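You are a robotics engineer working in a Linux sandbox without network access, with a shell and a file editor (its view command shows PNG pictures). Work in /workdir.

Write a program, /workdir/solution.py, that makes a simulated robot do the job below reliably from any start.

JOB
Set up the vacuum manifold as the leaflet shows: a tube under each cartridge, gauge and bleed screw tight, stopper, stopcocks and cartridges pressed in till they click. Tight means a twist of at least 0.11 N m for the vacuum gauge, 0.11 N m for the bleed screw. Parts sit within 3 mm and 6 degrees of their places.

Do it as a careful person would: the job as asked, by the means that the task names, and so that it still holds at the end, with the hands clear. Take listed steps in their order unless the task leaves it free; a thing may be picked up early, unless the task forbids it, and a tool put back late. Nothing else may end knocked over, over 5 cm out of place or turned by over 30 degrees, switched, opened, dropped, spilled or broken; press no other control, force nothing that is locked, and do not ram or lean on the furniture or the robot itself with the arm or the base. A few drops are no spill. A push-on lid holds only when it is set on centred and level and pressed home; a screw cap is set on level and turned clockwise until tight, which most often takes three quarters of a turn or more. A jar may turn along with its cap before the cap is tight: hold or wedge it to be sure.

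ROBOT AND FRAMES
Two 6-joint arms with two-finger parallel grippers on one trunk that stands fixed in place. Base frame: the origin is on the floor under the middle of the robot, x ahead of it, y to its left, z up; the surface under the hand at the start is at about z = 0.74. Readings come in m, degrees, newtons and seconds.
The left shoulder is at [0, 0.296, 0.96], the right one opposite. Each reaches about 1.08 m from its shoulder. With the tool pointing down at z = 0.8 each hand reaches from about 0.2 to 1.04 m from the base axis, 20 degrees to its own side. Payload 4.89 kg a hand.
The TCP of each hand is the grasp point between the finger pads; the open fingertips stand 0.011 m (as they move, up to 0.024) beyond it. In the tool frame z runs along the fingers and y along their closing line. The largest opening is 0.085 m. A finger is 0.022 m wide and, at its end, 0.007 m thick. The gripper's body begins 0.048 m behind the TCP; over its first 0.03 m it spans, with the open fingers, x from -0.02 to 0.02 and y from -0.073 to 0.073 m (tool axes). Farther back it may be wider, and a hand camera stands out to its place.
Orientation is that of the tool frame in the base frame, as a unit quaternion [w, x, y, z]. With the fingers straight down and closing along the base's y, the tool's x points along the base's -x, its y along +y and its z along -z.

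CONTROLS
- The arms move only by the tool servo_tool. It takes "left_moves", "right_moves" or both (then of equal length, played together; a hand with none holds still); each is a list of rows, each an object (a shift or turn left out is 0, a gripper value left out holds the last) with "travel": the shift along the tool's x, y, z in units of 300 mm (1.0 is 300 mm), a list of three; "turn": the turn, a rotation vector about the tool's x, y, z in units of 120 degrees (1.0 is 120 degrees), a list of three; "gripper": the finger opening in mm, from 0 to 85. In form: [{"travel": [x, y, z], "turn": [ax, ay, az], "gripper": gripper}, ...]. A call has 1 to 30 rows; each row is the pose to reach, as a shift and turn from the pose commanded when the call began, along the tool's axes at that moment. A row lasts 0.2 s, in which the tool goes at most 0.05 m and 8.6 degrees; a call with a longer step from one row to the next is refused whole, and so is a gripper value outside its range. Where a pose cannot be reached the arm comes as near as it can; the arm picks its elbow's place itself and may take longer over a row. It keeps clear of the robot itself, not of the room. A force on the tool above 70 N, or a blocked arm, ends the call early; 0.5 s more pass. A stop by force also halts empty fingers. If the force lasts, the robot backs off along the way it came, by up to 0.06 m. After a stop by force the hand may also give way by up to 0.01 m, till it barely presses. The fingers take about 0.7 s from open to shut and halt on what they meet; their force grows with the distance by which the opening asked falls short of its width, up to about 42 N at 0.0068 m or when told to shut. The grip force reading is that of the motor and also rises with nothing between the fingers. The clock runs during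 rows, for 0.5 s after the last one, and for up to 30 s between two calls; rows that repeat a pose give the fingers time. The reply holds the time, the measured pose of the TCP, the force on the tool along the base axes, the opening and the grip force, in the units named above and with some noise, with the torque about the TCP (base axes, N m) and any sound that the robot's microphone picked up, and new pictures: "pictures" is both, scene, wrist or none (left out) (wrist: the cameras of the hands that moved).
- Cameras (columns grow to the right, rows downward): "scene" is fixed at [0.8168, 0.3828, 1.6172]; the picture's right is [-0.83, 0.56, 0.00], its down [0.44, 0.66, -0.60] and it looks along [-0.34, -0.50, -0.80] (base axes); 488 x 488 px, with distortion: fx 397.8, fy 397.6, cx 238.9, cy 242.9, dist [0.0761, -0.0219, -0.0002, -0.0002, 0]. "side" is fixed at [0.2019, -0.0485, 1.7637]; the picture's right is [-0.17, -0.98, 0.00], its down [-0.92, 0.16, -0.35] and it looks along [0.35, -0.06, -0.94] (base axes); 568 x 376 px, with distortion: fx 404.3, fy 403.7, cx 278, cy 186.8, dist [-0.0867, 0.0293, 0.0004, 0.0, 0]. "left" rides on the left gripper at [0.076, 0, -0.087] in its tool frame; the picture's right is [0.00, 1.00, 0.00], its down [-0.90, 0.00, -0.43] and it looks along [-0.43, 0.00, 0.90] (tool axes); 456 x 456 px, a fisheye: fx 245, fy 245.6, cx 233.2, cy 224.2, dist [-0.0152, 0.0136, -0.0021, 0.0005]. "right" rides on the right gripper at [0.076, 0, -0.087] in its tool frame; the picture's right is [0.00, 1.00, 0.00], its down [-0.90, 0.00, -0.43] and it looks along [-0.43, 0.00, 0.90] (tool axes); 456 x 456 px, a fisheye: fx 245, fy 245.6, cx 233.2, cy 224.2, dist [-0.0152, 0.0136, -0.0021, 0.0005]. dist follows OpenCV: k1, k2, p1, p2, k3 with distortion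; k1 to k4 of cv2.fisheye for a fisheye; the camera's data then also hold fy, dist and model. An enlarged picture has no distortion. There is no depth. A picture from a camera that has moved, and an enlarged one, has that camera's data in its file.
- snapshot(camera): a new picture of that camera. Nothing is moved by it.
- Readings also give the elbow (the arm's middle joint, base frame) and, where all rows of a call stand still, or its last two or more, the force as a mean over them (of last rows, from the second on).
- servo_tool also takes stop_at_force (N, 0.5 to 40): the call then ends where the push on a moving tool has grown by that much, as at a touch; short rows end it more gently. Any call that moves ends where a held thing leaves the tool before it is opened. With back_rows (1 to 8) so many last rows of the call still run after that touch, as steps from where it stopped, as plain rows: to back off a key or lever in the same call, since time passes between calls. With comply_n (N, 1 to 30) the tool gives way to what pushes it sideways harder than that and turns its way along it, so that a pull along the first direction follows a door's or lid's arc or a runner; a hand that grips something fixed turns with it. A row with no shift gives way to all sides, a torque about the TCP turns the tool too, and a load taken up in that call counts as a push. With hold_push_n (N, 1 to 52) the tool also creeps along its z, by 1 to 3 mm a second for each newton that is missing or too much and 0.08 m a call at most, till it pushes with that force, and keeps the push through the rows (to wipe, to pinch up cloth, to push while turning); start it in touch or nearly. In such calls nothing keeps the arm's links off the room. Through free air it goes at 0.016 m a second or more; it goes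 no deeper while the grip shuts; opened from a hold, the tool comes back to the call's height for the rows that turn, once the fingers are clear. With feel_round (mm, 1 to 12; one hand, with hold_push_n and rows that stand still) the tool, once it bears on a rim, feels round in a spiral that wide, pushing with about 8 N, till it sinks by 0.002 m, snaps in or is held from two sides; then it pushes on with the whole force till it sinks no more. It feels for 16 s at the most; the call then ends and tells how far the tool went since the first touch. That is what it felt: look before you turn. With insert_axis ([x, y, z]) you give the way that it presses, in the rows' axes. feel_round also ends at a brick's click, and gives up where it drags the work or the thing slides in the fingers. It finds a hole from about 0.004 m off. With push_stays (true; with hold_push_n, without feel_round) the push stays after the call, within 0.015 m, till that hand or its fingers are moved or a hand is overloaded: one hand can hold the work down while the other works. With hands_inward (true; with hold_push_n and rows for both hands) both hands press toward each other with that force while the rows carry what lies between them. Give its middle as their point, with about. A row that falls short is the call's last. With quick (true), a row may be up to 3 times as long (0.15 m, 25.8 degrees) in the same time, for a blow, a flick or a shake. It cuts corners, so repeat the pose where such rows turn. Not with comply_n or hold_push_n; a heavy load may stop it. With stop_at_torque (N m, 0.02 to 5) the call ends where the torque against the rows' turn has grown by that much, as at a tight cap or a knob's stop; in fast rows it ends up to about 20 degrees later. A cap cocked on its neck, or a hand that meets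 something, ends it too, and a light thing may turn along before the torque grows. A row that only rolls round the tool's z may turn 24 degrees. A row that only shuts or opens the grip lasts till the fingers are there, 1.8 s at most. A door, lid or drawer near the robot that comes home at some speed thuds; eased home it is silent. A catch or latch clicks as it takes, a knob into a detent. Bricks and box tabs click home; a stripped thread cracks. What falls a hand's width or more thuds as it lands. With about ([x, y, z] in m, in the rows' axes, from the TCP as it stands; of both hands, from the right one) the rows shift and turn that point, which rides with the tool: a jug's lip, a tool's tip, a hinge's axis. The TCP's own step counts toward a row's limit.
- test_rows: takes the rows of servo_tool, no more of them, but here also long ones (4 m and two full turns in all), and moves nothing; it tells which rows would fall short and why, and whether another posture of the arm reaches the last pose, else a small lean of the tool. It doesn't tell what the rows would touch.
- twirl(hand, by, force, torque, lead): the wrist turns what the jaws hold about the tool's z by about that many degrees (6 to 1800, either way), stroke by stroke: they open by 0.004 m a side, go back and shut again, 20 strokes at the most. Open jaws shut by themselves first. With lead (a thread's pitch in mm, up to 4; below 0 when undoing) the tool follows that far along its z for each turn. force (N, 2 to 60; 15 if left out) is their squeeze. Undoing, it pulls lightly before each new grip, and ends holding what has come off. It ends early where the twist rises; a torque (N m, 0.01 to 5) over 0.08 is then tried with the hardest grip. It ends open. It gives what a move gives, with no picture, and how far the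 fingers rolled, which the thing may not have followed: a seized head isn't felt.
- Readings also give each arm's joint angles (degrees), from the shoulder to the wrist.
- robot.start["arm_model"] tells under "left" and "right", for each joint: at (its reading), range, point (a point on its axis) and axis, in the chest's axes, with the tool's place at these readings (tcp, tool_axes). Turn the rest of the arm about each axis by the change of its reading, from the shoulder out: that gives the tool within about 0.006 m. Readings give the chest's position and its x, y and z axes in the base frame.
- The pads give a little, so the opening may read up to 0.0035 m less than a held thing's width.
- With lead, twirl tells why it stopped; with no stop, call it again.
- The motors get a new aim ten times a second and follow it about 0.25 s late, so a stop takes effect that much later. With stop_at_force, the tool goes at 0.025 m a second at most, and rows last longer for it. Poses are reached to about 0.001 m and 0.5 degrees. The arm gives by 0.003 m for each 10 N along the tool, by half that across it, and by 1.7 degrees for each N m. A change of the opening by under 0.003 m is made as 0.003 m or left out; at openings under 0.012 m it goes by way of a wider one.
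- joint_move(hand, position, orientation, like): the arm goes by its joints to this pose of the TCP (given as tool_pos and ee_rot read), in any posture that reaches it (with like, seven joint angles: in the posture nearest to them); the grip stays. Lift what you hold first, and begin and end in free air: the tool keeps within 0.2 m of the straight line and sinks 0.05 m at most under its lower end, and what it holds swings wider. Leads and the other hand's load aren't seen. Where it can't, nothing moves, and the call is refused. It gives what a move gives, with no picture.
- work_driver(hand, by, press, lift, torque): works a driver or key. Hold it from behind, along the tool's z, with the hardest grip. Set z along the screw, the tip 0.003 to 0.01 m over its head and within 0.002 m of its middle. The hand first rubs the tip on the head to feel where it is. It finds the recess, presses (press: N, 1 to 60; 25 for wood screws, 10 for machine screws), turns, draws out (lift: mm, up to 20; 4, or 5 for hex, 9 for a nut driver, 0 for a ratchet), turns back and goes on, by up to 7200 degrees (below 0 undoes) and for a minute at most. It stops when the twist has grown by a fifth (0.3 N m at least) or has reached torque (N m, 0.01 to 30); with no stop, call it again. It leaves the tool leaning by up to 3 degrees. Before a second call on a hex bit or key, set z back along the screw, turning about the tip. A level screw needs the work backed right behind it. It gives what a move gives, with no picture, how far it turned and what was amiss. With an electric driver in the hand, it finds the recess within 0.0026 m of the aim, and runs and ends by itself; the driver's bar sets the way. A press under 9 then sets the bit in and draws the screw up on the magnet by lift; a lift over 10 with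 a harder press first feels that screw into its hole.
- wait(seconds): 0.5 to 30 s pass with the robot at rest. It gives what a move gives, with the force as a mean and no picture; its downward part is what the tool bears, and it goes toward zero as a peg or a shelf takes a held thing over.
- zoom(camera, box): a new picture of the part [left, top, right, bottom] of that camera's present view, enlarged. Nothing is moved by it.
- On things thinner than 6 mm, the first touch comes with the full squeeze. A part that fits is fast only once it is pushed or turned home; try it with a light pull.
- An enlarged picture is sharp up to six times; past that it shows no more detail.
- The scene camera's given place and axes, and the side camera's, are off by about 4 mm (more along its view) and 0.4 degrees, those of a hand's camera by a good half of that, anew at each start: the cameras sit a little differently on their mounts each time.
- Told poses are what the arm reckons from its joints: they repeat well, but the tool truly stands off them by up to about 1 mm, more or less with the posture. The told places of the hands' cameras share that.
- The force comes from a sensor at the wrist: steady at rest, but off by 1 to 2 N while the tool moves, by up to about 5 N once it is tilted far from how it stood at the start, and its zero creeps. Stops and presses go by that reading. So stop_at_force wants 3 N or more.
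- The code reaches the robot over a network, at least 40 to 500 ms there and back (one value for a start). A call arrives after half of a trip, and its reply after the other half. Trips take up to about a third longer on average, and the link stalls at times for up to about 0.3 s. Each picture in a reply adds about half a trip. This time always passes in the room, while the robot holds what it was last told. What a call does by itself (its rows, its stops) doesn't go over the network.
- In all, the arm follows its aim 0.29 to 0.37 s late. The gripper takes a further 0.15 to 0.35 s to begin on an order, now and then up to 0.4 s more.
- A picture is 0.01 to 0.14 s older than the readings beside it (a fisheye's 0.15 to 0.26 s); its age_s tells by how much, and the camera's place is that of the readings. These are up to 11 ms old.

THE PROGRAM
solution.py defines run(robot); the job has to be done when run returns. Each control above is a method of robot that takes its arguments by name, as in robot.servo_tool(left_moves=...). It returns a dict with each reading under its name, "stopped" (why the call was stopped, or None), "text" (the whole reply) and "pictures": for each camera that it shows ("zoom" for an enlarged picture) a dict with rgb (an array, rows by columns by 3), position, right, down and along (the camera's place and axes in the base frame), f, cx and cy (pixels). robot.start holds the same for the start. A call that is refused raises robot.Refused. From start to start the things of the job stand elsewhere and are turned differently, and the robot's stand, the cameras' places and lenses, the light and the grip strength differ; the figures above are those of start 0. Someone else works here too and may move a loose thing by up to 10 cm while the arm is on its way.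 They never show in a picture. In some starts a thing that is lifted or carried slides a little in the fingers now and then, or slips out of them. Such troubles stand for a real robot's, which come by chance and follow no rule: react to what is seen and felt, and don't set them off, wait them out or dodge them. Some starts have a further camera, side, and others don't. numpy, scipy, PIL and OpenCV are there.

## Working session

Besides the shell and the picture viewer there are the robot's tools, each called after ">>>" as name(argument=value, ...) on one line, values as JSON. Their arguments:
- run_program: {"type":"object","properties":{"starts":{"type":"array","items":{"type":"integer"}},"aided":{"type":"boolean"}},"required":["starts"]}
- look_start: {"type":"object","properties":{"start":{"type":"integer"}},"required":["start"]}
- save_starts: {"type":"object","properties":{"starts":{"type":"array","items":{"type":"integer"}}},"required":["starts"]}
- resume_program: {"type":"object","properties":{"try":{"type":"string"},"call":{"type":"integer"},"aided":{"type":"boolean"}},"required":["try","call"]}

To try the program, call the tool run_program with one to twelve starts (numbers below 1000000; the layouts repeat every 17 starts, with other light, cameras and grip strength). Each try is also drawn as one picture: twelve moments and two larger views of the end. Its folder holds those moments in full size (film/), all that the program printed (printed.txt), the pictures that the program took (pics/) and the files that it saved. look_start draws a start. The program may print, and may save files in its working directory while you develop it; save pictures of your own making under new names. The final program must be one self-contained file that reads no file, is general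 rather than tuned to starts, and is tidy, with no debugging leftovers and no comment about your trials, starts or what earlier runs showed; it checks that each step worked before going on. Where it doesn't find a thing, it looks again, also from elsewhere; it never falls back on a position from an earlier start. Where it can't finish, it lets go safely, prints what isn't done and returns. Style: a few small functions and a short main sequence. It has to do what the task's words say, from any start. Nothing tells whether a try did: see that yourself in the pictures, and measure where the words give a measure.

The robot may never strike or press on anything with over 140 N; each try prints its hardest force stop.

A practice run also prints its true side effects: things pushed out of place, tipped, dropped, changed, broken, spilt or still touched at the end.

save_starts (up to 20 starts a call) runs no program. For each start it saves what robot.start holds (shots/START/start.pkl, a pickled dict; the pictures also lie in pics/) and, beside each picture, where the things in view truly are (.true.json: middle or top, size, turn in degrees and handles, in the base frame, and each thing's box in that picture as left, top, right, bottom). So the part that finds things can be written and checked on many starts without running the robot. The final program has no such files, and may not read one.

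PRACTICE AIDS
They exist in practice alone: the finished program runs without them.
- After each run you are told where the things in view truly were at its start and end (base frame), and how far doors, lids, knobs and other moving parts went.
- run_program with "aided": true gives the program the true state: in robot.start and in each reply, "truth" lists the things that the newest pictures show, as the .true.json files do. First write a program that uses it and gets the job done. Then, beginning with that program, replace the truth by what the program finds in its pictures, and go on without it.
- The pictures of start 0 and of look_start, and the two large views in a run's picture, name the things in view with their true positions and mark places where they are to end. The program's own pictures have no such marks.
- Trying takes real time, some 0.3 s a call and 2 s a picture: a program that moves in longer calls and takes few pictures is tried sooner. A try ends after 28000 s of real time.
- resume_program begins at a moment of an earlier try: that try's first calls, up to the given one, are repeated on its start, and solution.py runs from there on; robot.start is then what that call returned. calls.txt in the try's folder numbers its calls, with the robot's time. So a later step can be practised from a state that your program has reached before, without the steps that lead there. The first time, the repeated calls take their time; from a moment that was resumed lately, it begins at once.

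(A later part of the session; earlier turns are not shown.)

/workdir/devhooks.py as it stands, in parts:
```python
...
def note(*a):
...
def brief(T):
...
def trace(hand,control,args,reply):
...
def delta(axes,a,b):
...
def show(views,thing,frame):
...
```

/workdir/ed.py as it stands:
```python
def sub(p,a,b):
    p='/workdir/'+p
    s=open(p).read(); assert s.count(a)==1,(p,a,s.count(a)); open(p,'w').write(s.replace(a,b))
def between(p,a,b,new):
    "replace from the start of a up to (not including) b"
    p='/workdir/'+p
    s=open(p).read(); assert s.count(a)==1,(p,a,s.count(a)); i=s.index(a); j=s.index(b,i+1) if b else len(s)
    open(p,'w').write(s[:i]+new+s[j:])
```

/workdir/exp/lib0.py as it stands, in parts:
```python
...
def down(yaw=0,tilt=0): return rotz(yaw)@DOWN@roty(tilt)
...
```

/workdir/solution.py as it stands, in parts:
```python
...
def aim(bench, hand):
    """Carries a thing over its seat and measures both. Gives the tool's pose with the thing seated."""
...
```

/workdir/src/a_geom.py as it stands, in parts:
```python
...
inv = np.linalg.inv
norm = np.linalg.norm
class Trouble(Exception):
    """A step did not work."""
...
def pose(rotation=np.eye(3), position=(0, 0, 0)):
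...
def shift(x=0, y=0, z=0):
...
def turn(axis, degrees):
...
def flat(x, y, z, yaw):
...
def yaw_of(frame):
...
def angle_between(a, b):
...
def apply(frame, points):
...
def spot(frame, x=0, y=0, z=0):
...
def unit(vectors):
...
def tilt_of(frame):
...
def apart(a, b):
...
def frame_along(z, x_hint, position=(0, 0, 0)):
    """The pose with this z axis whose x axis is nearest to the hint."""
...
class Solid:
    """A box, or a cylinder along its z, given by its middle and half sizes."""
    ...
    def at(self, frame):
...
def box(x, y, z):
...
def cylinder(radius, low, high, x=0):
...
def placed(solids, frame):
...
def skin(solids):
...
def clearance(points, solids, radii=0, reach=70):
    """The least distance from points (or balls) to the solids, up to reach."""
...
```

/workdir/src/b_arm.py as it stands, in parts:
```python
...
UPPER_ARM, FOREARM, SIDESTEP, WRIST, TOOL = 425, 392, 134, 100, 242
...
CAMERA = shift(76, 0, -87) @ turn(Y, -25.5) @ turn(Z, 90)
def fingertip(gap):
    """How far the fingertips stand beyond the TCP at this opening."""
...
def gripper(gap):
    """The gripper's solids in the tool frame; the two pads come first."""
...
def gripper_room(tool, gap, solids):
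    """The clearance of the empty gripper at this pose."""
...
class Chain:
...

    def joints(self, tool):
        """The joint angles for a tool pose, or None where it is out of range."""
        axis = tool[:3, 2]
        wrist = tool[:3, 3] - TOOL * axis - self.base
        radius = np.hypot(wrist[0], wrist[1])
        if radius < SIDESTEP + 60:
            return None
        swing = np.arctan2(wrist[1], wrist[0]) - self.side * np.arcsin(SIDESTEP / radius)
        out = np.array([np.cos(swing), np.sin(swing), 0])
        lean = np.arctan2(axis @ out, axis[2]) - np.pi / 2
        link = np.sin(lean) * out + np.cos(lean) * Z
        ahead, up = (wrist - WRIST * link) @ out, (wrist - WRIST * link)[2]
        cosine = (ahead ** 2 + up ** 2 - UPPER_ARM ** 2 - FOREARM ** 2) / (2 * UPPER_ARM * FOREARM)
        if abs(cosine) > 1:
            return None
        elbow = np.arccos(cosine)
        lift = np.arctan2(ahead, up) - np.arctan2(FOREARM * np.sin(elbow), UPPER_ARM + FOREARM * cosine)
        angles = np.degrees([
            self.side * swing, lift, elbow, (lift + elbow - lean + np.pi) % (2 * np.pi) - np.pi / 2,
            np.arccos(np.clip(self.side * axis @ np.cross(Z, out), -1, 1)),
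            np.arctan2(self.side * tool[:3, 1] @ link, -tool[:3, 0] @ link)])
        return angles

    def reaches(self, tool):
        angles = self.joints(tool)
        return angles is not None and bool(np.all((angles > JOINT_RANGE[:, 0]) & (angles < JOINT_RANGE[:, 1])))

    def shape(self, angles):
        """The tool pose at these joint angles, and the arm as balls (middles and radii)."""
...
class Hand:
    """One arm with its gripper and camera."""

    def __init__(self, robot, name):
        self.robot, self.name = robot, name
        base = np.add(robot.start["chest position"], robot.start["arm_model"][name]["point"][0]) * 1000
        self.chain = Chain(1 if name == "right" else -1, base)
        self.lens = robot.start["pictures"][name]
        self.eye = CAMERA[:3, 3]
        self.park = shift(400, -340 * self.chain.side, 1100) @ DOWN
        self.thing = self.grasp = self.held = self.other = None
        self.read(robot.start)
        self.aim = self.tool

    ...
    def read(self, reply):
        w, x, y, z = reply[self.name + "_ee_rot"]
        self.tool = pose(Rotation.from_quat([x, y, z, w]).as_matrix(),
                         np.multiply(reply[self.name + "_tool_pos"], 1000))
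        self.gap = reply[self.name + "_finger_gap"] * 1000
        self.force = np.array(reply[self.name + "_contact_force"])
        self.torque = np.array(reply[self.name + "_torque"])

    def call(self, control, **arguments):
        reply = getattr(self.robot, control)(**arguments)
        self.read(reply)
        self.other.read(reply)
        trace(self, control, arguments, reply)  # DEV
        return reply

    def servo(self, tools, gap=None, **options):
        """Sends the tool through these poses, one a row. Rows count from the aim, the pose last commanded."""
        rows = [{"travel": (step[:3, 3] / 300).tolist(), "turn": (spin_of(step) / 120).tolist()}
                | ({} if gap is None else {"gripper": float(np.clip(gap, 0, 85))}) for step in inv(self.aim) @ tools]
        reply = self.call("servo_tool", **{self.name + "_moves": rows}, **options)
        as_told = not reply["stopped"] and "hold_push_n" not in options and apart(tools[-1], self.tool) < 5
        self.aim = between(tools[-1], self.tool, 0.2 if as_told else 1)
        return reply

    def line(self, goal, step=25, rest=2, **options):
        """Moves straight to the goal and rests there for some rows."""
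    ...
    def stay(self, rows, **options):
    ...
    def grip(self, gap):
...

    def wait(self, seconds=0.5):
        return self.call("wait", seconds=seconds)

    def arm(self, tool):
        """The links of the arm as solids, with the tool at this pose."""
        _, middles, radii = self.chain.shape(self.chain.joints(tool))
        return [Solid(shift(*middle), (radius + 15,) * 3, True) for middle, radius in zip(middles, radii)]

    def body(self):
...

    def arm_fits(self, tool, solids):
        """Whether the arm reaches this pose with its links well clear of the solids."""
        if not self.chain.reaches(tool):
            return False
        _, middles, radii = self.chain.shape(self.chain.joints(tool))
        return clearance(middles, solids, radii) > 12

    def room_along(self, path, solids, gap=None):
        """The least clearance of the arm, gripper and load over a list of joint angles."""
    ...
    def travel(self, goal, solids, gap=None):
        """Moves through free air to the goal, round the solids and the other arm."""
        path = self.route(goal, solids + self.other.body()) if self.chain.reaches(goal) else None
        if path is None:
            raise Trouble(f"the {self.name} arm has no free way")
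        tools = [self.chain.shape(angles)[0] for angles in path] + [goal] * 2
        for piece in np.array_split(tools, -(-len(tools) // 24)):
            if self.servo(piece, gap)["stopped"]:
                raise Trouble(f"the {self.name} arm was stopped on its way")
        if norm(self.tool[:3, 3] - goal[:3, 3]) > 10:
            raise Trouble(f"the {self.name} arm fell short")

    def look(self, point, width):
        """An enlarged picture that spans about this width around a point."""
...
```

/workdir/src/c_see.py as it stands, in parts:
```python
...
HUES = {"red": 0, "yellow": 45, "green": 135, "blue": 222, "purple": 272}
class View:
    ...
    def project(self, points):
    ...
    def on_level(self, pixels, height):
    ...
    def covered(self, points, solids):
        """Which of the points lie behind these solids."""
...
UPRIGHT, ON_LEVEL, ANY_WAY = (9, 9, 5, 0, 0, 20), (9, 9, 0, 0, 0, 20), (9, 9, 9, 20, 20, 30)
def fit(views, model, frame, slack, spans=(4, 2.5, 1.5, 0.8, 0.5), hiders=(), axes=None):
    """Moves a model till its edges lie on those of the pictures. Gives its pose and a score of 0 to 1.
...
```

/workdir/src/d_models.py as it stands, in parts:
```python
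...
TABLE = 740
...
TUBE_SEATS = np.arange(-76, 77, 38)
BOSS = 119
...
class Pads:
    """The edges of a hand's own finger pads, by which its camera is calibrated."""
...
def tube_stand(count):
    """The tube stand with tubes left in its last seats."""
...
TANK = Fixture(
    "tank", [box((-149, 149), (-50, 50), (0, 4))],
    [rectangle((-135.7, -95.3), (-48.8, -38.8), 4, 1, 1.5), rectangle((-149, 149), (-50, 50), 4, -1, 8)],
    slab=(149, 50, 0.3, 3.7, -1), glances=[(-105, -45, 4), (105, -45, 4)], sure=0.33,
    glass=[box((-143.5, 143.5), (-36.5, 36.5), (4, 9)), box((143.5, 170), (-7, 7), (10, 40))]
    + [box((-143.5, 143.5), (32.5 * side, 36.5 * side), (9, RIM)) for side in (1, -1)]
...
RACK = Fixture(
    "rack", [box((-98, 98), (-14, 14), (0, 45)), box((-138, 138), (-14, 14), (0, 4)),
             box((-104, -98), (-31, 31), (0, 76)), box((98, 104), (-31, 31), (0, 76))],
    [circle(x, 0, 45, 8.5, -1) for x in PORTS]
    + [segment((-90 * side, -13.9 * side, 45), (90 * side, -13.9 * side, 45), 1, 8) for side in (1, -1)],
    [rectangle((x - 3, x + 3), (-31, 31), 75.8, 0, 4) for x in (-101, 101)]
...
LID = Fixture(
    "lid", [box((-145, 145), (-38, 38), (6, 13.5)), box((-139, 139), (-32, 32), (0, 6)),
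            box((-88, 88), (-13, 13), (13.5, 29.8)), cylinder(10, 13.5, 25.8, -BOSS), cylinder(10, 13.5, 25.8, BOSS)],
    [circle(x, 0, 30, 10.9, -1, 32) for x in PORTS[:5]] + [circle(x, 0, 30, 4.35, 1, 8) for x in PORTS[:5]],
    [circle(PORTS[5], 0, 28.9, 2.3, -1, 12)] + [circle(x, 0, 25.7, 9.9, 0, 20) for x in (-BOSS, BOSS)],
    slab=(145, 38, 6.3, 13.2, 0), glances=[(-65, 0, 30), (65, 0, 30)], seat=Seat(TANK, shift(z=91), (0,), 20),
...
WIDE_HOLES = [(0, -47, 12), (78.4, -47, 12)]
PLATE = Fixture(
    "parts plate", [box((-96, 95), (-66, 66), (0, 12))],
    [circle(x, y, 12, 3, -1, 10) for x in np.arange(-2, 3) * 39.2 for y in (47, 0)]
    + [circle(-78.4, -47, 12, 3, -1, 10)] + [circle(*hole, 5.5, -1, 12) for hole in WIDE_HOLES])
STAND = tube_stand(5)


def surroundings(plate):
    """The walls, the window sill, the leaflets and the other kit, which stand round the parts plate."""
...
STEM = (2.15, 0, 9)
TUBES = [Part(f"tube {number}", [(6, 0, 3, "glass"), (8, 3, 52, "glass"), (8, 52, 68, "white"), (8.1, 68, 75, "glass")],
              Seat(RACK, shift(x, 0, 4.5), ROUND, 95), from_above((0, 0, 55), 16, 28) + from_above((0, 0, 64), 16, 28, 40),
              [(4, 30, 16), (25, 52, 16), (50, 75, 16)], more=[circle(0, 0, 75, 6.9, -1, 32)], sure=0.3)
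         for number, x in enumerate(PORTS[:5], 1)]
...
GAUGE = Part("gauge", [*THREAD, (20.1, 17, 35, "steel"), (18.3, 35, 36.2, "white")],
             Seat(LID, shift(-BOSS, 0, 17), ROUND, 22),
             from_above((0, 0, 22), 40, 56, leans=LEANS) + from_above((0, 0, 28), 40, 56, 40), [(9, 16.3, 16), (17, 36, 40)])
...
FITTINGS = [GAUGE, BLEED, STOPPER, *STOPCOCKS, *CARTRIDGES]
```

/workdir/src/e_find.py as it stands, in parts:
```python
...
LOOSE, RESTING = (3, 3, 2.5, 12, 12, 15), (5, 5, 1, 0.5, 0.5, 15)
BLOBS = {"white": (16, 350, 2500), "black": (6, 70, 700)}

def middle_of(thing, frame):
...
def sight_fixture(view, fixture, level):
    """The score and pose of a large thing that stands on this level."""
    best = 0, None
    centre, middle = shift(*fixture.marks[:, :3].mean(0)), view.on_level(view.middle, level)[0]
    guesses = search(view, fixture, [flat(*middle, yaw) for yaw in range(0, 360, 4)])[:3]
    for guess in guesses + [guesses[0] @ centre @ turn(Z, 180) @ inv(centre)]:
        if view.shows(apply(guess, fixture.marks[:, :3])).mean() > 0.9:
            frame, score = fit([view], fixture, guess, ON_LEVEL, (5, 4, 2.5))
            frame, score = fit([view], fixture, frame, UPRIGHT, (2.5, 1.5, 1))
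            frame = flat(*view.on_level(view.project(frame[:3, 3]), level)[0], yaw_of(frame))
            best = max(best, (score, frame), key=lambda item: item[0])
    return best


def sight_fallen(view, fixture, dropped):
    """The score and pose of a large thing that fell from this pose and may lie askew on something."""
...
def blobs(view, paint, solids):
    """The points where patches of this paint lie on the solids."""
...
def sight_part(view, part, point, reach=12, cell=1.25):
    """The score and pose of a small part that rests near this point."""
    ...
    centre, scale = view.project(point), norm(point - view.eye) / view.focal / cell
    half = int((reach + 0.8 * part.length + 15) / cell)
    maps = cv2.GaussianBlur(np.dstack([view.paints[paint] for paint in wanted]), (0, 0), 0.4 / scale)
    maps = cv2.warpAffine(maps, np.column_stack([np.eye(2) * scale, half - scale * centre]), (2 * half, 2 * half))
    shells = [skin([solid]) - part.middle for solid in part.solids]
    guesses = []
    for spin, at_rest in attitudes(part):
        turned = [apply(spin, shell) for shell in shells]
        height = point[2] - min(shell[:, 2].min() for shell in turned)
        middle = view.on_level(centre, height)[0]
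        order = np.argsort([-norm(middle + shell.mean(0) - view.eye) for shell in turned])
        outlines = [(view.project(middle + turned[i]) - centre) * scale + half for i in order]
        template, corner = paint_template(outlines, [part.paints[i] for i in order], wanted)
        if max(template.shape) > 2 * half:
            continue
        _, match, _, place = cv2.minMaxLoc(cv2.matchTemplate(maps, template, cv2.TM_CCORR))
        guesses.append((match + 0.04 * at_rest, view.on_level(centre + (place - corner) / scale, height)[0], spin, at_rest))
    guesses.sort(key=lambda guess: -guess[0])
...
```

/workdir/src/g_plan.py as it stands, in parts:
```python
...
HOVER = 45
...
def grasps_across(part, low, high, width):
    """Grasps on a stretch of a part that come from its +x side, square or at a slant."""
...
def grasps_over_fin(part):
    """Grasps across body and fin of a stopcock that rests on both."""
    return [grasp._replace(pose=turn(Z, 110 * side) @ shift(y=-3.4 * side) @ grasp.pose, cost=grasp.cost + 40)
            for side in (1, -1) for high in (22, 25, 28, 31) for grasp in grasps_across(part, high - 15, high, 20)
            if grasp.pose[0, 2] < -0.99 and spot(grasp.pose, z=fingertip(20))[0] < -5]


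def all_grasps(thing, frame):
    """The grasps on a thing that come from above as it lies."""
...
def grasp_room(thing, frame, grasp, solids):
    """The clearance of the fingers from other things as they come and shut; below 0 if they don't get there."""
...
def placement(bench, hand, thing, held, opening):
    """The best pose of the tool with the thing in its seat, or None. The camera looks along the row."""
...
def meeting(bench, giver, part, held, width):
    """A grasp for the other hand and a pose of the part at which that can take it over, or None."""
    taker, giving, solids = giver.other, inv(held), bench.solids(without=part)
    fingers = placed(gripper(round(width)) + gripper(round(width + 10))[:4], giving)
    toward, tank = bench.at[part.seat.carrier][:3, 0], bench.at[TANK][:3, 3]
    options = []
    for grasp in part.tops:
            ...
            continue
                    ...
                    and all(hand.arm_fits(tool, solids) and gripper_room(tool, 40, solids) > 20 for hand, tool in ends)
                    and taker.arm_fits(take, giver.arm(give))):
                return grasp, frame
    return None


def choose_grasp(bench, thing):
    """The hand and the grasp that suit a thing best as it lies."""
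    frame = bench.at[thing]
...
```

View /workdir/v/a.png

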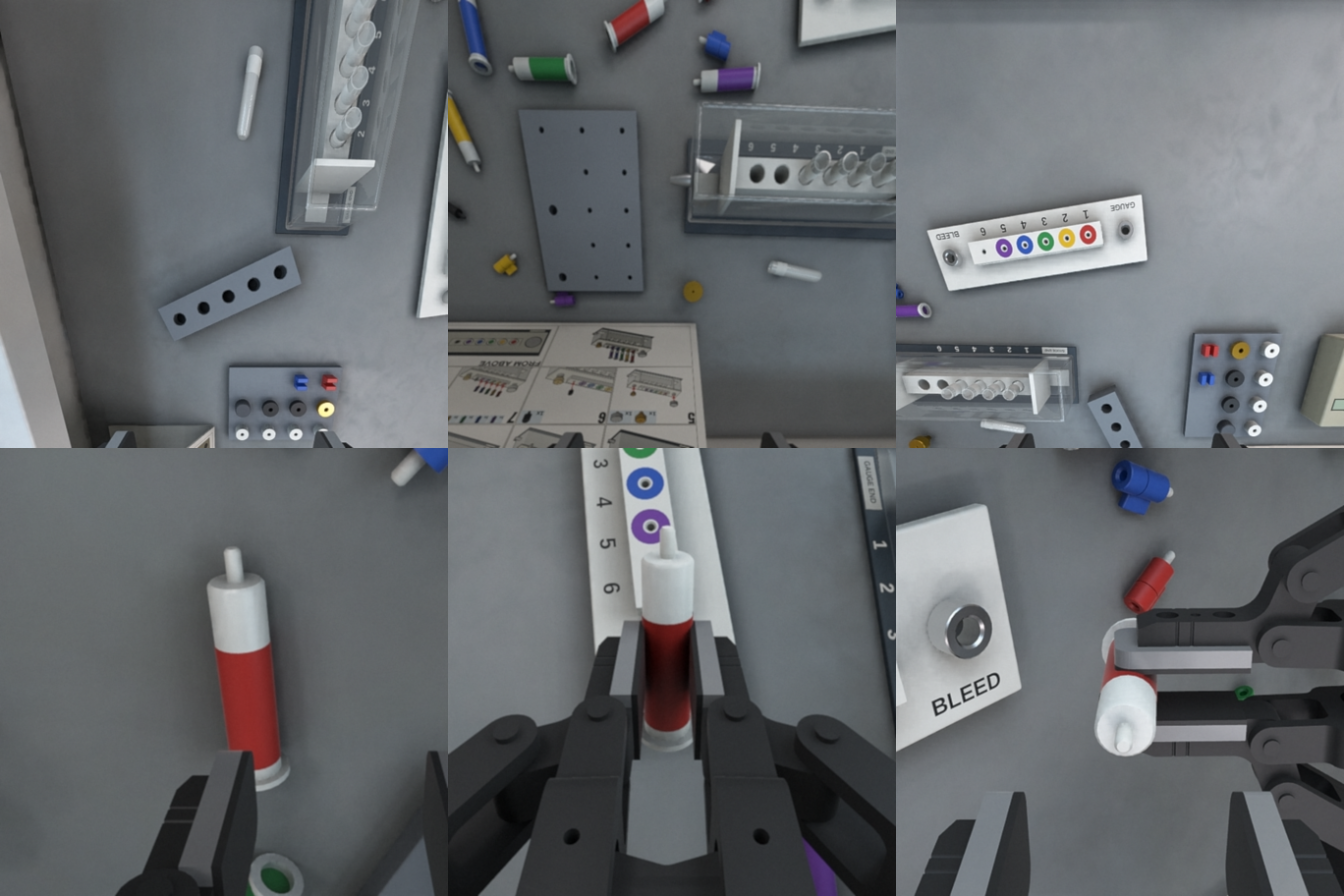

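```bash
cd /workdir && cp -r src src_ctx4 && python3 - <<'E'
from ed import *
# ---- arm
between('src/b_arm.py','    def joints(self, tool):','        out = np.array([np.cos(swing), np.sin(swing), 0])','''    def joints(self, tool):
        """The joint angles for a tool pose; out of range where it is too near or too far."""
        axis = tool[:3, 2]
        wrist = tool[:3, 3] - TOOL * axis - self.base
        radius = max(np.hypot(wrist[0], wrist[1]), SIDESTEP)
        swing = np.arctan2(wrist[1], wrist[0]) - self.side * np.arcsin(SIDESTEP / radius)
''')
between('src/b_arm.py','        if abs(cosine) > 1:','        lift = np.arctan2(ahead, up)','''        elbow = np.arccos(np.clip(cosine, -1, 1)) * (radius > SIDESTEP + 60)
''')
sub('src/b_arm.py','        angles = np.degrees([\n            self.side * swing','        return np.degrees([\n            self.side * swing')
sub('src/b_arm.py','        return angles\n','')
sub('src/b_arm.py','return angles is not None and bool(','return bool(')
between('src/b_arm.py','    """One arm with its gripper and camera."""','        base = np.add','''    """One arm with its gripper and camera. What slips from it is noted in lost."""

    def __init__(self, robot, name, lost):
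        self.robot, self.name, self.lost, self.heard = robot, name, lost, ""
''')
between('src/b_arm.py','    def call(self, control, **arguments):','    def servo(self','''    def call(self, control, **arguments):
        try:
            reply = getattr(self.robot, control)(**arguments)
        except self.robot.Refused as refusal:
            raise Trouble(f"a call for the {self.name} arm was refused: {refusal}") from refusal
        self.read(reply)
        self.other.read(reply)
        self.aim, self.heard = self.tool, self.heard + reply["text"]
        trace(self, control, arguments, reply)  # DEV
        for hand in (self, self.other):
            if hand.thing and hand.gap < 0.3:
                thing, hand.thing = hand.thing, None
                self.lost[thing] = hand.tool @ hand.held
                raise Trouble(f"the {thing.name} slipped from the fingers")
        return reply

''')
sub('src/b_arm.py','''        as_told = not reply["stopped"] and "hold_push_n" not in options and apart(tools[-1], self.tool) < 5
        self.aim = between(tools[-1], self.tool, 0.2 if as_told else 1)
''','''        if not reply["stopped"] and "hold_push_n" not in options and apart(tools[-1], self.tool) < 5:
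            self.aim = between(tools[-1], self.tool, 0.2)
''')
sub('src/b_arm.py','''    def wait(self, seconds=0.5):
        return self.call("wait", seconds=seconds)

''','')
sub('src/b_arm.py','''        self.force = np.array(reply[self.name + "_contact_force"])
        self.torque = np.array(reply[self.name + "_torque"])
''','''        self.force = np.array(reply[self.name + "_contact_force"])  # DEV
        self.torque = np.array(reply[self.name + "_torque"])  # DEV
''')
between('src/b_arm.py','    def arm(self, tool):','    def arm_fits','''    def body(self, tool):
        """The arm's links, its gripper and its load as solids, with the tool at this pose."""
        _, middles, radii = self.chain.shape(self.chain.joints(tool))
        links = [Solid(shift(*middle), (radius + 15,) * 3, True) for middle, radius in zip(middles, radii)]
        return links + placed(gripper(round(self.gap)) + self.load, tool)

''')
sub('src/b_arm.py','solids + self.other.body())','solids + self.other.body(self.other.tool))')
# ---- models
sub('src/d_models.py','[(6, 0, 3, "glass"), (8, 3, 52, "glass"), (8, 52, 68, "white"), (8.1, 68, 75, "glass")]','[(6, 0, 3, "white"), (8, 3, 52, "white"), (8, 52, 68, "white"), (8.1, 68, 75, "white")]')
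# ---- find
sub('src/e_find.py','BLOBS = {"white": (16, 350, 2500)','BLOBS = {"white": (9, 350, 2500)')
sub('src/e_find.py','''        height = point[2] - min(shell[:, 2].min() for shell in turned)
''','''        in_hole = STEM[2] * (spin[2, 2] > 0.99 and point[2] > TABLE + 8)
        height = point[2] - in_hole - min(shell[:, 2].min() for shell in turned)
''')
sub('src/e_find.py','''            frame, score = fit([view], fixture, frame, UPRIGHT, (2.5, 1.5, 1))
''','''            frame, score = fit([view], fixture, frame, UPRIGHT, (2.5, 1.5, 1))
''')
E
cat > src/f_bench.py <<'E'
# ---------------------------------------------------------------- the bench


class Bench:
    """The two hands and what is known of the things round them.

    at holds the poses of the things that are found and not in a hand, lost the last poses of those
    that are missing. doubts are places where a part seemed to be but was not, and misses are the
    tool's poses in grasps that failed.
    """

    def __init__(self, robot):
        self.at, self.lost, self.seated, self.doubts, self.misses = {}, {}, [], [], []
        self.in_stand = list(TUBES)
        self.room = [box((200, 1500), (-900, 900), (0, 950))]
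        self.hands = left, right = Hand(robot, "left", self.lost), Hand(robot, "right", self.lost)
        left.other, right.other = right, left

    def solids(self, without=None, level=TABLE):
        things = [placed(thing.solids, frame) for thing, frame in self.at.items() if thing is not without]
        return [box((100, 1500), (-900, 1500), (0, level)), *self.room, *itertools.chain(*things)]

    def hiders(self, things):
        return [solid for thing in things if thing in self.at for solid in placed(thing.opaque, self.at[thing])]

    def seat_of(self, thing):
        return self.at[thing.seat.carrier] @ thing.seat.pose

    def update(self, thing, frame):
        """Notes a thing's pose. What is assembled moves as one, and the stand carries its tubes."""
        group = [TANK, *self.seated]
        if thing in group and thing in self.at:
            change = frame @ inv(self.at[thing])
            self.at.update({member: change @ self.at[member] for member in group})
        if thing is STAND:
            self.at.update({tube: frame @ shift(x, 0, 4) for tube, x in zip(self.in_stand[::-1], TUBE_SEATS[::-1])})
        self.at[thing] = frame

    def forget(self, thing):
        self.lost[thing] = self.at.pop(thing)
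        self.doubts.append((thing, middle_of(thing, self.lost[thing])))

    def park(self, hand):
        if apart(hand.tool, hand.park) > 5:
            hand.travel(hand.park, self.solids())

    def go(self, hand, goal, gap=None):
        """Takes a hand to the goal, with the other one out of the way."""
        self.park(hand.other)
        hand.travel(goal, self.solids(), gap)

    def face(self, point, direction, distance):
        """Takes a hand's camera to where it sees a point from about this direction. Gives that hand, if any."""
        options = []
        for hand, spin, lean in itertools.product(self.hands, range(-150, 181, 30), (0, 0.25, 0.55)):
            along = unit(np.add(direction, lean * unit((point - hand.chain.base) * (1, 1, 0))))
            tool = (frame_along(along, -X, point) @ turn(Z, spin) @ shift(z=-distance) @ turn(Y, 4)
                    @ shift(*-CAMERA[:3, 3]))
            options.append((effort(hand, tool) + 120 * lean + 200 * bool(hand.thing), hand, tool))
        near = {hand: self.solids() + hand.other.body(hand.other.park) for hand in self.hands}
        for _, hand, tool in sorted(options, key=lambda option: option[0]):
            if hand.arm_fits(tool, near[hand]) and hand.room_along([hand.chain.joints(tool)], near[hand], 85) > 20:
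                self.go(hand, tool, None if hand.thing else 85)
                return hand
        return None

    def survey(self, focus, near=False):
        """Yields pictures of the table: from above, nearest to the focus first, then from the sides."""
        middle = self.at[PLATE][:3, 3] if PLATE in self.at else np.array([730, -330, TABLE])
        rows = (-90, 110, 310, 500) if PLATE in self.at else (0, 200)
        shots = [(focus, -Z, 300, 370)] * near
        for columns, direction in (((-150, 100), -Z), ((-300, -30, 230), (0.2, 0.3, -1)), ((-150, 100), (0.4, -0.3, -1))):
            places = sorted((middle + (x, y, 0) for x in columns for y in rows), key=lambda place: norm(place - focus))
            shots += [(place, direction, 400, 470) for place in places]
        for place, direction, distance, width in shots:
            hand = self.face(place, direction, distance)
            if hand:
                yield hand.look(place, width)


def effort(hand, tool):
    """A cost for how far a pose is from the hand's present one and from its own side."""
    return 0.15 * angle_between(hand.tool, tool) + 0.03 * apart(hand.tool, tool) + 0.05 * apart(hand.park, tool)


def below(point):
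    return np.array([point[0], point[1], TABLE])


def calibrate(bench):
    """Finds how each camera sits on its mount from the look of its own finger pads."""
    for hand in bench.hands:
        hand.travel(hand.park, bench.solids(), gap=50)
        hand.stay(3)
        view = hand.look(spot(hand.tool, z=5), 80)
        view.hand_solids = []
        frame, score = fit([view], Pads(), hand.tool, (9, 9, 9, 0, 0, 0), (4, 3, 2, 1.2, 0.8, 0.5, 0.4))
        if score > 0.4:
            hand.eye = spot(inv(frame), *view.eye)
        note('mount', hand.eye, float(score))  # DEV


def find_fixtures(bench, wanted, focus, near=False):
    """Looks over the table until all these large things are found."""
    wanted = list(wanted)
    for count, view in enumerate(bench.survey(focus, near)):
        for fixture in list(wanted):
            model = tube_stand(len(bench.in_stand)) if fixture is STAND else fixture
            score, frame = sight_fixture(view, model, bench.at[fixture][2, 3] if fixture in bench.seated else TABLE)
            if score < model.sure + 0.15 and fixture in bench.lost and count < 5:
                score, frame = max((score, frame), sight_fallen(view, model, bench.lost[fixture]), key=lambda s: s[0])
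            note('sight', fixture.name, float(score), frame is not None and brief(frame))  # DEV
            if score > model.sure:
                wanted.remove(fixture)
                bench.update(fixture, frame)
        if not wanted:
            return
    raise Trouble(f"the {wanted[0].name} was not found")


def sightings(bench, view, parts):
    """The small parts that a picture seems to show, each as score, part and pose."""
    fixed = [thing for thing in bench.at if thing not in parts]
    ground = [box((0, 2000), (-2000, 2000), (0, TABLE)), *bench.room, *bench.hiders(fixed)]
    known = bench.hiders(thing for thing in fixed if isinstance(thing, Part))
    known += [solid for fixture, marks in LOOKALIKES.items() if fixture in bench.at for solid in placed(marks, bench.at[fixture])]
    found = []
    for paint in view.paints:
        suspects = [part for part in parts if paint in part.paints and (paint != "white" or part in (GAUGE, *TUBES))]
        for point in blobs(view, paint, ground) if suspects else ():
            on_room = clearance([point], bench.room) < 3 and point[2] > TABLE + (40 if paint in HUES else 12)
            if on_room or clearance([point], known) < 4 or view.covered(point[None], view.hand_solids)[0]:
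                continue
            for part in suspects:
                score, frame = sight_part(view, part, point)
                if score > 0:
                    doubts = sum(part is other and norm(middle_of(part, frame) - place) < 12 for other, place in bench.doubts)
                    found.append((score - 0.25 * (1 + unit(point - view.eye)[2]) - 0.06 * doubts, part, frame))
    taken = []
    for score, part, frame in sorted(found, key=lambda item: -item[0]):
        if not view.covered(apply(frame, skin(part.solids)) - 25 * view.frame[:3, 2] * 0, []).any() and clearance(
                apply(frame, [part.middle]), taken) > 5:
            taken += placed(part.solids, frame)
            note('  sight', part.name, float(score), brief(frame))  # DEV
            yield score, part, frame


def find_parts(bench, wanted, focus, near=False):
    """Looks over the table until these small parts are surely found, or for a while if the first one is."""
    held = [hand.thing for hand in bench.hands]
    parts = [part for part in dict.fromkeys([*wanted, *FITTINGS]) if part not in bench.seated + held]
    best = {part: 0.66 if part in bench.at else 0.52 for part in parts}
    for count, view in enumerate(bench.survey(focus, near), 1):
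        for score, part, frame in list(sightings(bench, view, parts)):
            if score > best[part]:
                best[part], bench.at[part] = score, frame
        if all(best[part] >= 0.66 for part in wanted) or count >= 6 and wanted[0] in bench.at:
            return
    raise Trouble(f"the {wanted[0].name} was not found")


def find(bench, thing):
    """Finds a thing that is missing. A part that fell right over a hole is looked for in that first."""
    last = bench.lost.get(thing, bench.at[PLATE])
    if isinstance(thing, Fixture):
        return find_fixtures(bench, [thing], below(middle_of(thing, last)), near=True)
    if thing in bench.in_stand:
        return find_fixtures(bench, [STAND], bench.at[STAND][:3, 3], near=True)
    holes = [bench.seat_of(thing)] + [bench.at[STAND] @ shift(x, 0, 4) for x in TUBE_SEATS if thing in TUBES]
    for hole in holes:
        if norm((last - hole)[:2, 3]) < 10 and last[2, 3] > hole[2, 3] + 1:
            bench.at[thing] = pose(last[:3, :3], hole[:3, 3])
            return None
    return find_parts(bench, [thing], below(middle_of(thing, last)), near=thing in bench.lost)


def find_everything(bench):
    find_fixtures(bench, [PLATE], np.array([830, -400, TABLE]))
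    plate = bench.at[PLATE]
    bench.room = surroundings(plate)
    find_fixtures(bench, [TANK, RACK, LID, STAND], plate[:3, 3] + (0, 330, 0))
    find_fixtures(bench, [STAND], bench.at[STAND][:3, 3], near=True)
    find_parts(bench, FITTINGS, plate[:3, 3])
E
python3 - <<'E'
import sys; sys.path.insert(0,'/workdir')
from ed import *
sub('src/f_bench.py','''        if not view.covered(apply(frame, skin(part.solids)) - 25 * view.frame[:3, 2] * 0, []).any() and clearance(
                apply(frame, [part.middle]), taken) > 5:
''','''        if clearance([middle_of(part, frame)], taken) > 5:
''')
sub('src/d_models.py','''STAND = tube_stand(5)
''','''STAND = tube_stand(5)
LOOKALIKES = {PLATE: [cylinder(2, 11, 13).at(shift(x, y)) for x, y, _ in WIDE_HOLES],
              LID: [box((-90, 60), (-13, 13), (28, 31)), cylinder(7, 13, 26, -BOSS), cylinder(7, 13, 26, BOSS)]}
''')
E
```

```text
(no output)
```

```bash
cd /workdir && python3 - <<'E'
from ed import *
sub('src/g_plan.py','''    return [grasp._replace(pose=turn(Z, 110 * side) @ shift(y=-3.4 * side) @ grasp.pose, cost=grasp.cost + 40)
            for side in (1, -1) for high in (22, 25, 28, 31) for grasp in grasps_across(part, high - 15, high, 20)
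            if grasp.pose[0, 2] < -0.99 and spot(grasp.pose, z=fingertip(20))[0] < -5]
''','''    square = [grasp for high in (22, 28, 31) for grasp in grasps_across(part, high - 15, high, 20)
              if grasp.pose[0, 2] < -0.99 and spot(grasp.pose, z=fingertip(20))[0] < -5]
    return [grasp._replace(pose=turn(Z, roll * side) @ shift(y=-3.4 * side) @ grasp.pose, cost=grasp.cost + 40)
            for side in (1, -1) for roll in (110, 118, 102) for grasp in square]
''')
sub('src/g_plan.py','taker.arm_fits(take, giver.arm(give))','taker.arm_fits(take, giver.body(give))')
between('src/g_plan.py','    options = []\n    for grasp in all_grasps',None,'''    options = []
    for grasp in all_grasps(thing, frame):
        tool = frame @ grasp.pose
        if apply(tool, skin(gripper(round(grasp.width, 1))[:4]))[:, 2].min() > level + 0.8:
            missed = sum(apart(tool, miss) < 10 and angle_between(tool, miss) < 12 for miss in bench.misses)
            options += [(grasp.cost + effort(hand, tool) + 0.5 * (180 - tilt_of(tool)) + 30 * missed, hand, grasp)
                        for hand in bench.hands if hand.chain.reaches(tool)]
    options.sort(key=lambda option: option[0])
    near = {hand: solids + hand.other.body(hand.other.park) for hand in bench.hands}

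    @functools.cache
    def room(index):
        _, hand, grasp = options[index]
        tool = frame @ grasp.pose
        if not all(hand.arm_fits(tool @ shift(z=-back), near[hand]) for back in (0, HOVER)):
            return -1
        return grasp_room(thing, frame, grasp, others) if gripper_room(tool, grasp.opening, table) > 1 else -1

    for use, margin in (("seat", 2.5), ("seat", 1), ("pass", 2.5), ("pass", 1.2), ("shift", 2.5), ("shift", 0.3)):
        for index, (_, hand, grasp) in enumerate(options):
            if use not in (grasp.use, "shift") or room(index) < margin:
                continue
            if (use == "seat" and placement(bench, hand, thing, inv(grasp.pose), grasp.opening) is not None
                    or use == "pass" and meeting(bench, hand, thing, inv(grasp.pose), grasp.width) or use == "shift"):
                note('plan', thing.name, hand.name, use, 'w', grasp.width, 'room', float(room(index)), brief(frame @ grasp.pose))  # DEV
                return hand, grasp._replace(use=use)
    return None
''')
sub('src/g_plan.py','"""The hand and the grasp that suit a thing best as it lies."""','"""The hand and the grasp that suit a thing best as it lies, or None."""')
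E
cat > src/h_work.py <<'E'
# ---------------------------------------------------------------- measuring from close by

def glance(hand, thing, frame):
    width = thing.length + 50 if isinstance(thing, Part) else 150
    return [hand.look(spot(frame, *point), width) for point in thing.glances]


def look_twice(hand, thing, frame, solids):
    """Pictures of a thing from where the hand is and, for a small part, from beside that too."""
    views = glance(hand, thing, frame)
    for aside in ((0, 50), (0, -50), (0, 30), (0, -30), (-40, 0), (30, 0)) if isinstance(thing, Part) else ():
        second = hand.aim @ shift(*aside, -15)
        if hand.arm_fits(second, solids) and gripper_room(second, hand.gap, solids) > 8:
            hand.line(second)
            return views + glance(hand, thing, frame)
    return views


def measure(bench, hand, thing):
    """Measures a loose thing from close by. If it is not there, it is forgotten."""
    frame = bench.at[thing]
    views = look_twice(hand, thing, frame, bench.solids())
    hiders = bench.hiders(other for other in (PLATE, STAND, RACK, LID) if isinstance(thing, Part))
    if isinstance(thing, Fixture):
        tries = [(frame, UPRIGHT, 0.05), (frame, ANY_WAY, 0)] if tilt_of(frame) > 0.1 else [(frame, UPRIGHT, 0)]
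    elif thing in TUBES and tilt_of(frame) < 10:
        tries = [(frame, (3, 3, 1, 1, 1, 0), 0)]
    else:
        lowest = apply(frame, skin(thing.solids))[:, 2].min()
        _, fresh = sight_part(views[0], thing, views[0].on_level(views[0].project(middle_of(thing, frame)), lowest)[0])
        tries = [(guess, slack, bonus) for guess in (frame, fresh) if guess is not None
                 for slack, bonus in ((ANY_WAY, 0), (UPRIGHT, 0.03))]
    fits = [(*fit(views, thing, guess, slack, hiders=hiders, axes=shift(*middle_of(thing, guess))), bonus)
            for guess, slack, bonus in tries]
    frame, score, _ = max(fits, key=lambda item: item[1] + item[2])
    note('measure', thing.name, ' '.join('%.2f' % s for _, s, _ in fits), brief(frame), 'was', brief(bench.at[thing]))  # DEV
    show(views, thing, frame)  # DEV
    if score < thing.sure:
        bench.forget(thing)
        raise Trouble(f"the {thing.name} is not where it was")
    bench.at[thing] = frame


def measure_held(bench, hand):
    """Measures how the thing sits between the fingers. It may have slid down or swung about the pads."""
    thing, frame = hand.thing, hand.tool @ hand.held
    views = glance(hand, thing, frame)
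    axes = hand.tool @ shift(z=fingertip(hand.gap) - 8)
    spin = np.abs(hand.held[:3, 2]) * (10 if isinstance(thing, Part) and thing.fin else 0)
    sideways = 0.1 if isinstance(thing, Part) else 1
    best, score = fit(views, thing, frame, (sideways, 0.3, 3, *spin + (0.5, 0.3, 0.5)), (2.5, 1.5, 0.8, 0.5), axes=axes)
    note('held', thing.name, float(score), delta(axes, frame, best), 'gap', float(hand.gap))  # DEV
    for drop in (0, 5, 10):
        slid, rival = fit(views, thing, shift(z=-drop) @ frame, (sideways, 0.3, 4, *spin + (1, 12, 1)), axes=axes)
        if rival > score + 0.1:
            best, score = slid, rival
            note('  slid', drop, float(score), delta(axes, frame, best))  # DEV
    show(views, thing, best)  # DEV
    hand.held = inv(hand.tool) @ best


def measure_carrier(bench, hand, carrier):
    """Measures the tank, rack or lid from where the hand is, and finds it anew if it has been moved."""
    frame = bench.at[carrier]
    views = glance(hand, carrier, frame)
    hiders = placed(hand.load, hand.tool) + bench.hiders(thing for thing in bench.seated if isinstance(thing, Part))
    frame, score = fit(views, carrier, frame, UPRIGHT, (6, 4, 2.5, 1.5, 0.8, 0.5), hiders)
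    note('carrier', carrier.name, float(score), brief(frame), delta(frame, bench.at[carrier], frame))  # DEV
    show(views, carrier, frame)  # DEV
    if score < carrier.sure:
        find_fixtures(bench, [LID if carrier is LID else TANK], frame[:3, 3], near=True)
        raise Trouble(f"the {carrier.name} is not where it was")
    bench.update(carrier, frame)


# ---------------------------------------------------------------- taking, passing and laying down

def close_on(bench, hand, thing, frame, grasp):
    """Brings the open fingers round a thing and shuts them."""
    goal = frame @ grasp.pose
    hand.line(goal @ shift(z=-HOVER), gap=grasp.opening)
    hand.line(goal @ shift(z=-8), step=5, rest=0, stop_at_force=8)
    if apart(hand.tool, goal) < 11:
        hand.line(goal, step=2, stop_at_force=6)
    if apart(hand.tool, goal) < 2.5 and max(grasp.width - 4, 0.3) < hand.grip(0) < grasp.width + 2:
        hand.thing, hand.grasp, hand.held = thing, grasp, inv(hand.tool) @ frame
        return
    bench.misses.append(goal)
    hand.grip(grasp.opening)
    hand.line(goal @ shift(z=-HOVER))
    raise Trouble(f"the fingers did not close on the {thing.name}")


def let_go(hand, back=55):
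    hand.thing = None
    hand.grip(hand.grasp.opening)
    hand.line(hand.aim @ shift(z=-back), step=12)


def inspect(bench, thing):
    """Measures a thing from above to plan a grasp on it."""
    hand = bench.face(middle_of(thing, bench.at[thing]), -Z, 170 if isinstance(thing, Part) else 230)
    if hand:
        measure(bench, hand, thing)
    return choose_grasp(bench, thing)


def take(bench, thing):
    """Finds a thing, measures it from where the fingers set out and grips it. Gives the hand."""
    if thing not in bench.at:
        find(bench, thing)
    hand = hover = None
    for _ in range(5):
        plan = choose_grasp(bench, thing) or inspect(bench, thing)
        if not plan:
            raise Trouble(f"no grasp reaches the {thing.name}")
        looker, (hand, grasp), last = hand, plan, hover
        hover = bench.at[thing] @ grasp.pose @ shift(z=-HOVER)
        if hand is looker and apart(hover, last) < 15 and angle_between(hover, last) < 20:
            close_on(bench, hand, thing, bench.at[thing], grasp)
            del bench.at[thing]
            bench.in_stand = [tube for tube in bench.in_stand if tube is not thing]
            return hand
        bench.go(hand, hover, grasp.opening + 10)
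        measure(bench, hand, thing)
    raise Trouble(f"the {thing.name} does not measure the same twice")


def lift(hand):
    hand.line(shift(z=45 if hand.thing in TUBES else 14) @ hand.aim, step=6, rest=0)
    hand.line(hand.aim @ shift(z=-HOVER), step=15)


def hand_over(bench, giver):
    """Passes a part to the other hand, which takes it from its top end. Gives that hand."""
    part, taker = giver.thing, giver.other
    measure_held(bench, giver)
    plan = meeting(bench, giver, part, giver.held, giver.grasp.width)
    if not plan:
        raise Trouble(f"the {part.name} can't be passed as it is held")
    grasp, frame = plan
    bench.go(giver, frame @ inv(giver.held))
    measure_held(bench, giver)
    frame = giver.tool @ giver.held
    taker.travel(frame @ grasp.pose @ shift(z=-max(HOVER, part.length - 15)), bench.solids(), grasp.opening + 10)
    fingers = placed(gripper(round(giver.gap)), giver.tool)
    views = look_twice(taker, part, frame, bench.solids() + fingers)
    frame, score = fit(views, part, frame, (3, 3, 3, 1.5, 1.5, 4 * bool(part.fin)), hiders=fingers,
                       axes=frame @ shift(*part.middle))
    note('offered', part.name, float(score), delta(frame, giver.tool @ giver.held, frame))  # DEV
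    show(views, part, frame)  # DEV
    if score < part.sure - 0.1:
        raise Trouble(f"the {part.name} is not seen in the other hand")
    close_on(bench, taker, part, frame, grasp)
    let_go(giver)
    return taker


def set_down(bench, hand):
    """Lays what the hand holds on a free part of the table."""
    thing, solids = hand.thing, bench.solids()
    now, points = hand.tool @ hand.held, skin(thing.solids)
    lying = isinstance(thing, Part) and abs(now[2, 2]) < 0.9
    axis = now[:3, 2] * (1, 1, 0) if lying else Z * (1 if isinstance(thing, Fixture) else now[2, 2])
    level = frame_along(axis, now[:3, 0]) @ shift(*-thing.middle)
    level = shift(z=TABLE - apply(level, points)[:, 2].min()) @ level
    places = [bench.at[PLATE][:3, 3] * (1, 1, 0) + (x, y, 0) for x in range(-250, 150, 40) for y in range(0, 500, 40)]
    places.sort(key=lambda place: norm(place[:2] - hand.tool[:2, 3]))
    for margin, place, yaw in itertools.product((45, 20, 8), places, (0, 45, -45, 90, -90, 135, -135)):
        frame = shift(*place) @ turn(Z, yaw) @ level
        goal = frame @ inv(hand.held)
        if (clearance(apply(frame, points), solids[1:]) > margin and hand.arm_fits(goal, solids)
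                and gripper_room(goal, hand.grasp.opening, solids[1:]) > margin / 2):
            bench.go(hand, shift(z=40) @ goal)
            hand.line(shift(z=-3) @ goal, step=2, stop_at_force=4)
            bench.at[thing] = frame
            return let_go(hand)
    raise Trouble(f"there is no room to lay the {thing.name} down")


# ---------------------------------------------------------------- seating

def seated_tool(bench, hand):
    goal = placement(bench, hand, hand.thing, hand.held, hand.grasp.opening)
    if goal is None:
        raise Trouble(f"the {hand.thing.name} can't be seated as it is held")
    return goal


def carry_to_seat(bench, hand):
    """Carries a thing over its seat and measures both. Gives the tool's pose with the thing seated."""
    thing, carrier, up = hand.thing, hand.thing.seat.carrier, shift(z=hand.thing.seat.rise)
    goal = seated_tool(bench, hand)
    yaw = inv(bench.seat_of(thing)) @ goal @ hand.held
    if carrier is TANK:
        eye = spot(inv(bench.at[TANK]) @ up @ goal @ CAMERA)
        bench.go(hand, shift(*bench.at[TANK][:3, 1] * ((-76 if thing is RACK else -160) - eye[1]) + 15 * Z) @ up @ goal)
        measure_carrier(bench, hand, carrier)
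        hand.line(up @ bench.seat_of(thing) @ yaw @ inv(hand.held))
    else:
        bench.go(hand, up @ goal)
        measure_carrier(bench, hand, carrier)
    measure_held(bench, hand)
    goal = bench.seat_of(thing) @ yaw @ inv(hand.held)
    hand.line(shift(z=-7) @ up @ goal)
    return goal


def height_over(hand, goal):
    return hand.tool[2, 3] - goal[2, 3]


def lower(hand, goal, enough):
    """Lowers a thing till it touches, which has to be no higher than this over its seat."""
    if height_over(hand, goal) > 30:
        hand.line(shift(z=8) @ goal, step=5, rest=0, stop_at_force=6)
    if height_over(hand, goal) < 30:
        hand.line(shift(z=-5) @ goal, step=1.5, stop_at_force=5)
    note('touch', hand.thing.name, float(height_over(hand, goal)))  # DEV
    if hand.thing in FITTINGS and enough < height_over(hand, goal) < 13:
        hand.stay(10, hold_push_n=10, feel_round=4, insert_axis=(-hand.aim[2, :3]).tolist())
        note('felt', hand.thing.name, float(height_over(hand, goal)), delta(goal, goal, hand.tool))  # DEV
    if height_over(hand, goal) > enough:
        hand.line(shift(z=hand.thing.seat.rise - height_over(hand, goal)) @ hand.aim, step=8)
        raise Trouble(f"the {hand.thing.name} caught on its way in")


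def release(bench, hand):
    bench.at[hand.thing] = hand.tool @ hand.held
    let_go(hand)


def check_seated(bench, hand, thing):
    """Looks how a thing sits after the hand has let it go."""
    frame = bench.at[thing]
    views = glance(hand, thing, frame)
    slack = (4, 4, 2, 1, 1, 4) if isinstance(thing, Fixture) else (1, 1, 1, 0.5, 0.5, 10)
    frame, score = fit(views, thing, frame, slack)
    seat = min((bench.seat_of(thing) @ turn(Z, yaw) for yaw in thing.seat.yaws), key=lambda s: angle_between(s, frame))
    note('seated', thing.name, float(score), delta(seat, seat, frame))  # DEV
    show(views, thing, frame)  # DEV
    bench.at[thing] = frame
    if score < thing.sure or apart(frame, seat) > 7 or angle_between(frame, seat) > 4:
        raise Trouble(f"the {thing.name} does not sit right")
    return frame @ inv(seat) @ bench.seat_of(thing)


def set_in(bench, hand, goal):
    """Stands a tube in its hole."""
    lower(hand, goal, 4)
    release(bench, hand)


def lay_in(bench, hand, goal):
    """Lays the rack into the tank or the lid onto it, and presses it down."""
    thing = hand.thing
    lower(hand, goal, 4)
    hand.stay(6, hold_push_n=35 if thing is LID else 8)
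    release(bench, hand)
    frame = check_seated(bench, hand, thing)
    bench.at[thing] = flat(*frame[:3, 3], yaw_of(frame))


def screw_in(bench, hand, goal):
    """Sets a thread into its boss and turns it till it is tight."""
    thing, seat = hand.thing, goal @ hand.held
    lower(hand, goal, 6.5)
    upright = hand.tool @ hand.held @ min(thing.tops, key=lambda grasp: grasp.cost + angle_between(grasp.pose, inv(hand.held))
                                          + 100 * (grasp.pose[2, 2] > -0.99)).pose
    bench.at[thing], hand.thing = hand.tool @ hand.held, None
    if tilt_of(hand.tool) < 175:
        hand.grip(hand.grasp.opening)
        hand.line(upright, step=5, stop_at_force=6)
    grip_height = (inv(bench.at[thing]) @ hand.tool)[2, 3]
    tight = any("rose to the torque" in hand.call("twirl", hand=hand.name, by=1440, force=25, torque=0.17, lead=1.5)["text"]
                for _ in range(2))
    height = hand.tool[2, 3] - grip_height - seat[2, 3]
    note('twirled', thing.name, tight, float(height))  # DEV
    let_go(hand)
    if not tight or height > 2.5:
        raise Trouble(f"the {thing.name} is not tight")


def press_top(hand, part, frame):
    """Presses a part down with the shut fingertips."""
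    over = frame_along(-Z, hand.tool[:3, 0], spot(frame, z=part.length + fingertip(0)))
    hand.line(shift(z=12) @ over, gap=0)
    hand.grip(0)
    hand.line(shift(z=-5) @ over, step=1.5, stop_at_force=5)
    height = height_over(hand, over)
    if abs(height) < 4:
        hand.stay(10, hold_push_n=40)
    note('pressed top', part.name, float(height), "snap" in hand.heard)  # DEV
    hand.line(shift(z=30) @ over, step=10)
    return abs(height) < 4


def click_in(bench, hand, goal):
    """Feeds a stem into its port and presses till it clicks: by the grip or, if that slides, on its top."""
    part, hand.heard = hand.thing, ""
    lower(hand, goal, 5)
    for force in (18, 26):
        if "snap" not in hand.heard:
            hand.stay(8, hold_push_n=force)
    note('pressed', part.name, float(height_over(hand, goal)), "snap" in hand.heard and force)  # DEV
    release(bench, hand)
    bench.at[part] = pose((hand.tool @ hand.held)[:3, :3], spot(goal @ hand.held))
    if "snap" not in hand.heard and not press_top(hand, part, bench.at[part]):
        raise Trouble(f"the {part.name} did not click")
    if part.fin:
        check_seated(bench, hand, part)


def in_seat(bench, hand):
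    """Whether the part in this hand already stands in its seat."""
    offset = inv(bench.seat_of(hand.thing)) @ hand.tool @ hand.held
    return isinstance(hand.thing, Part) and norm(offset[:2, 3]) < 4 and abs(offset[2, 3]) < 7 and tilt_of(offset) < 10


def install(bench, thing, fasten):
    """Gets one thing from wherever it is into its seat, or to where it can be taken better."""
    hand = next((hand for hand in bench.hands if hand.thing), None) or take(bench, thing)
    if in_seat(bench, hand):
        bench.update(thing.seat.carrier, shift(*(hand.tool @ hand.held - bench.seat_of(thing))[:2, 3]) @ bench.at[thing.seat.carrier])
        goal = seated_tool(bench, hand)
    else:
        lift(hand)
        if hand.grasp.use == "shift":
            return set_down(bench, hand)
        hand = hand_over(bench, hand) if hand.grasp.use == "pass" else hand
        goal = carry_to_seat(bench, hand)
    fasten(bench, hand, goal)
    bench.seated.append(thing)
    bench.at[thing] = bench.seat_of(thing) if isinstance(thing, Part) else bench.at[thing]
E
```

```text
(no output)
```

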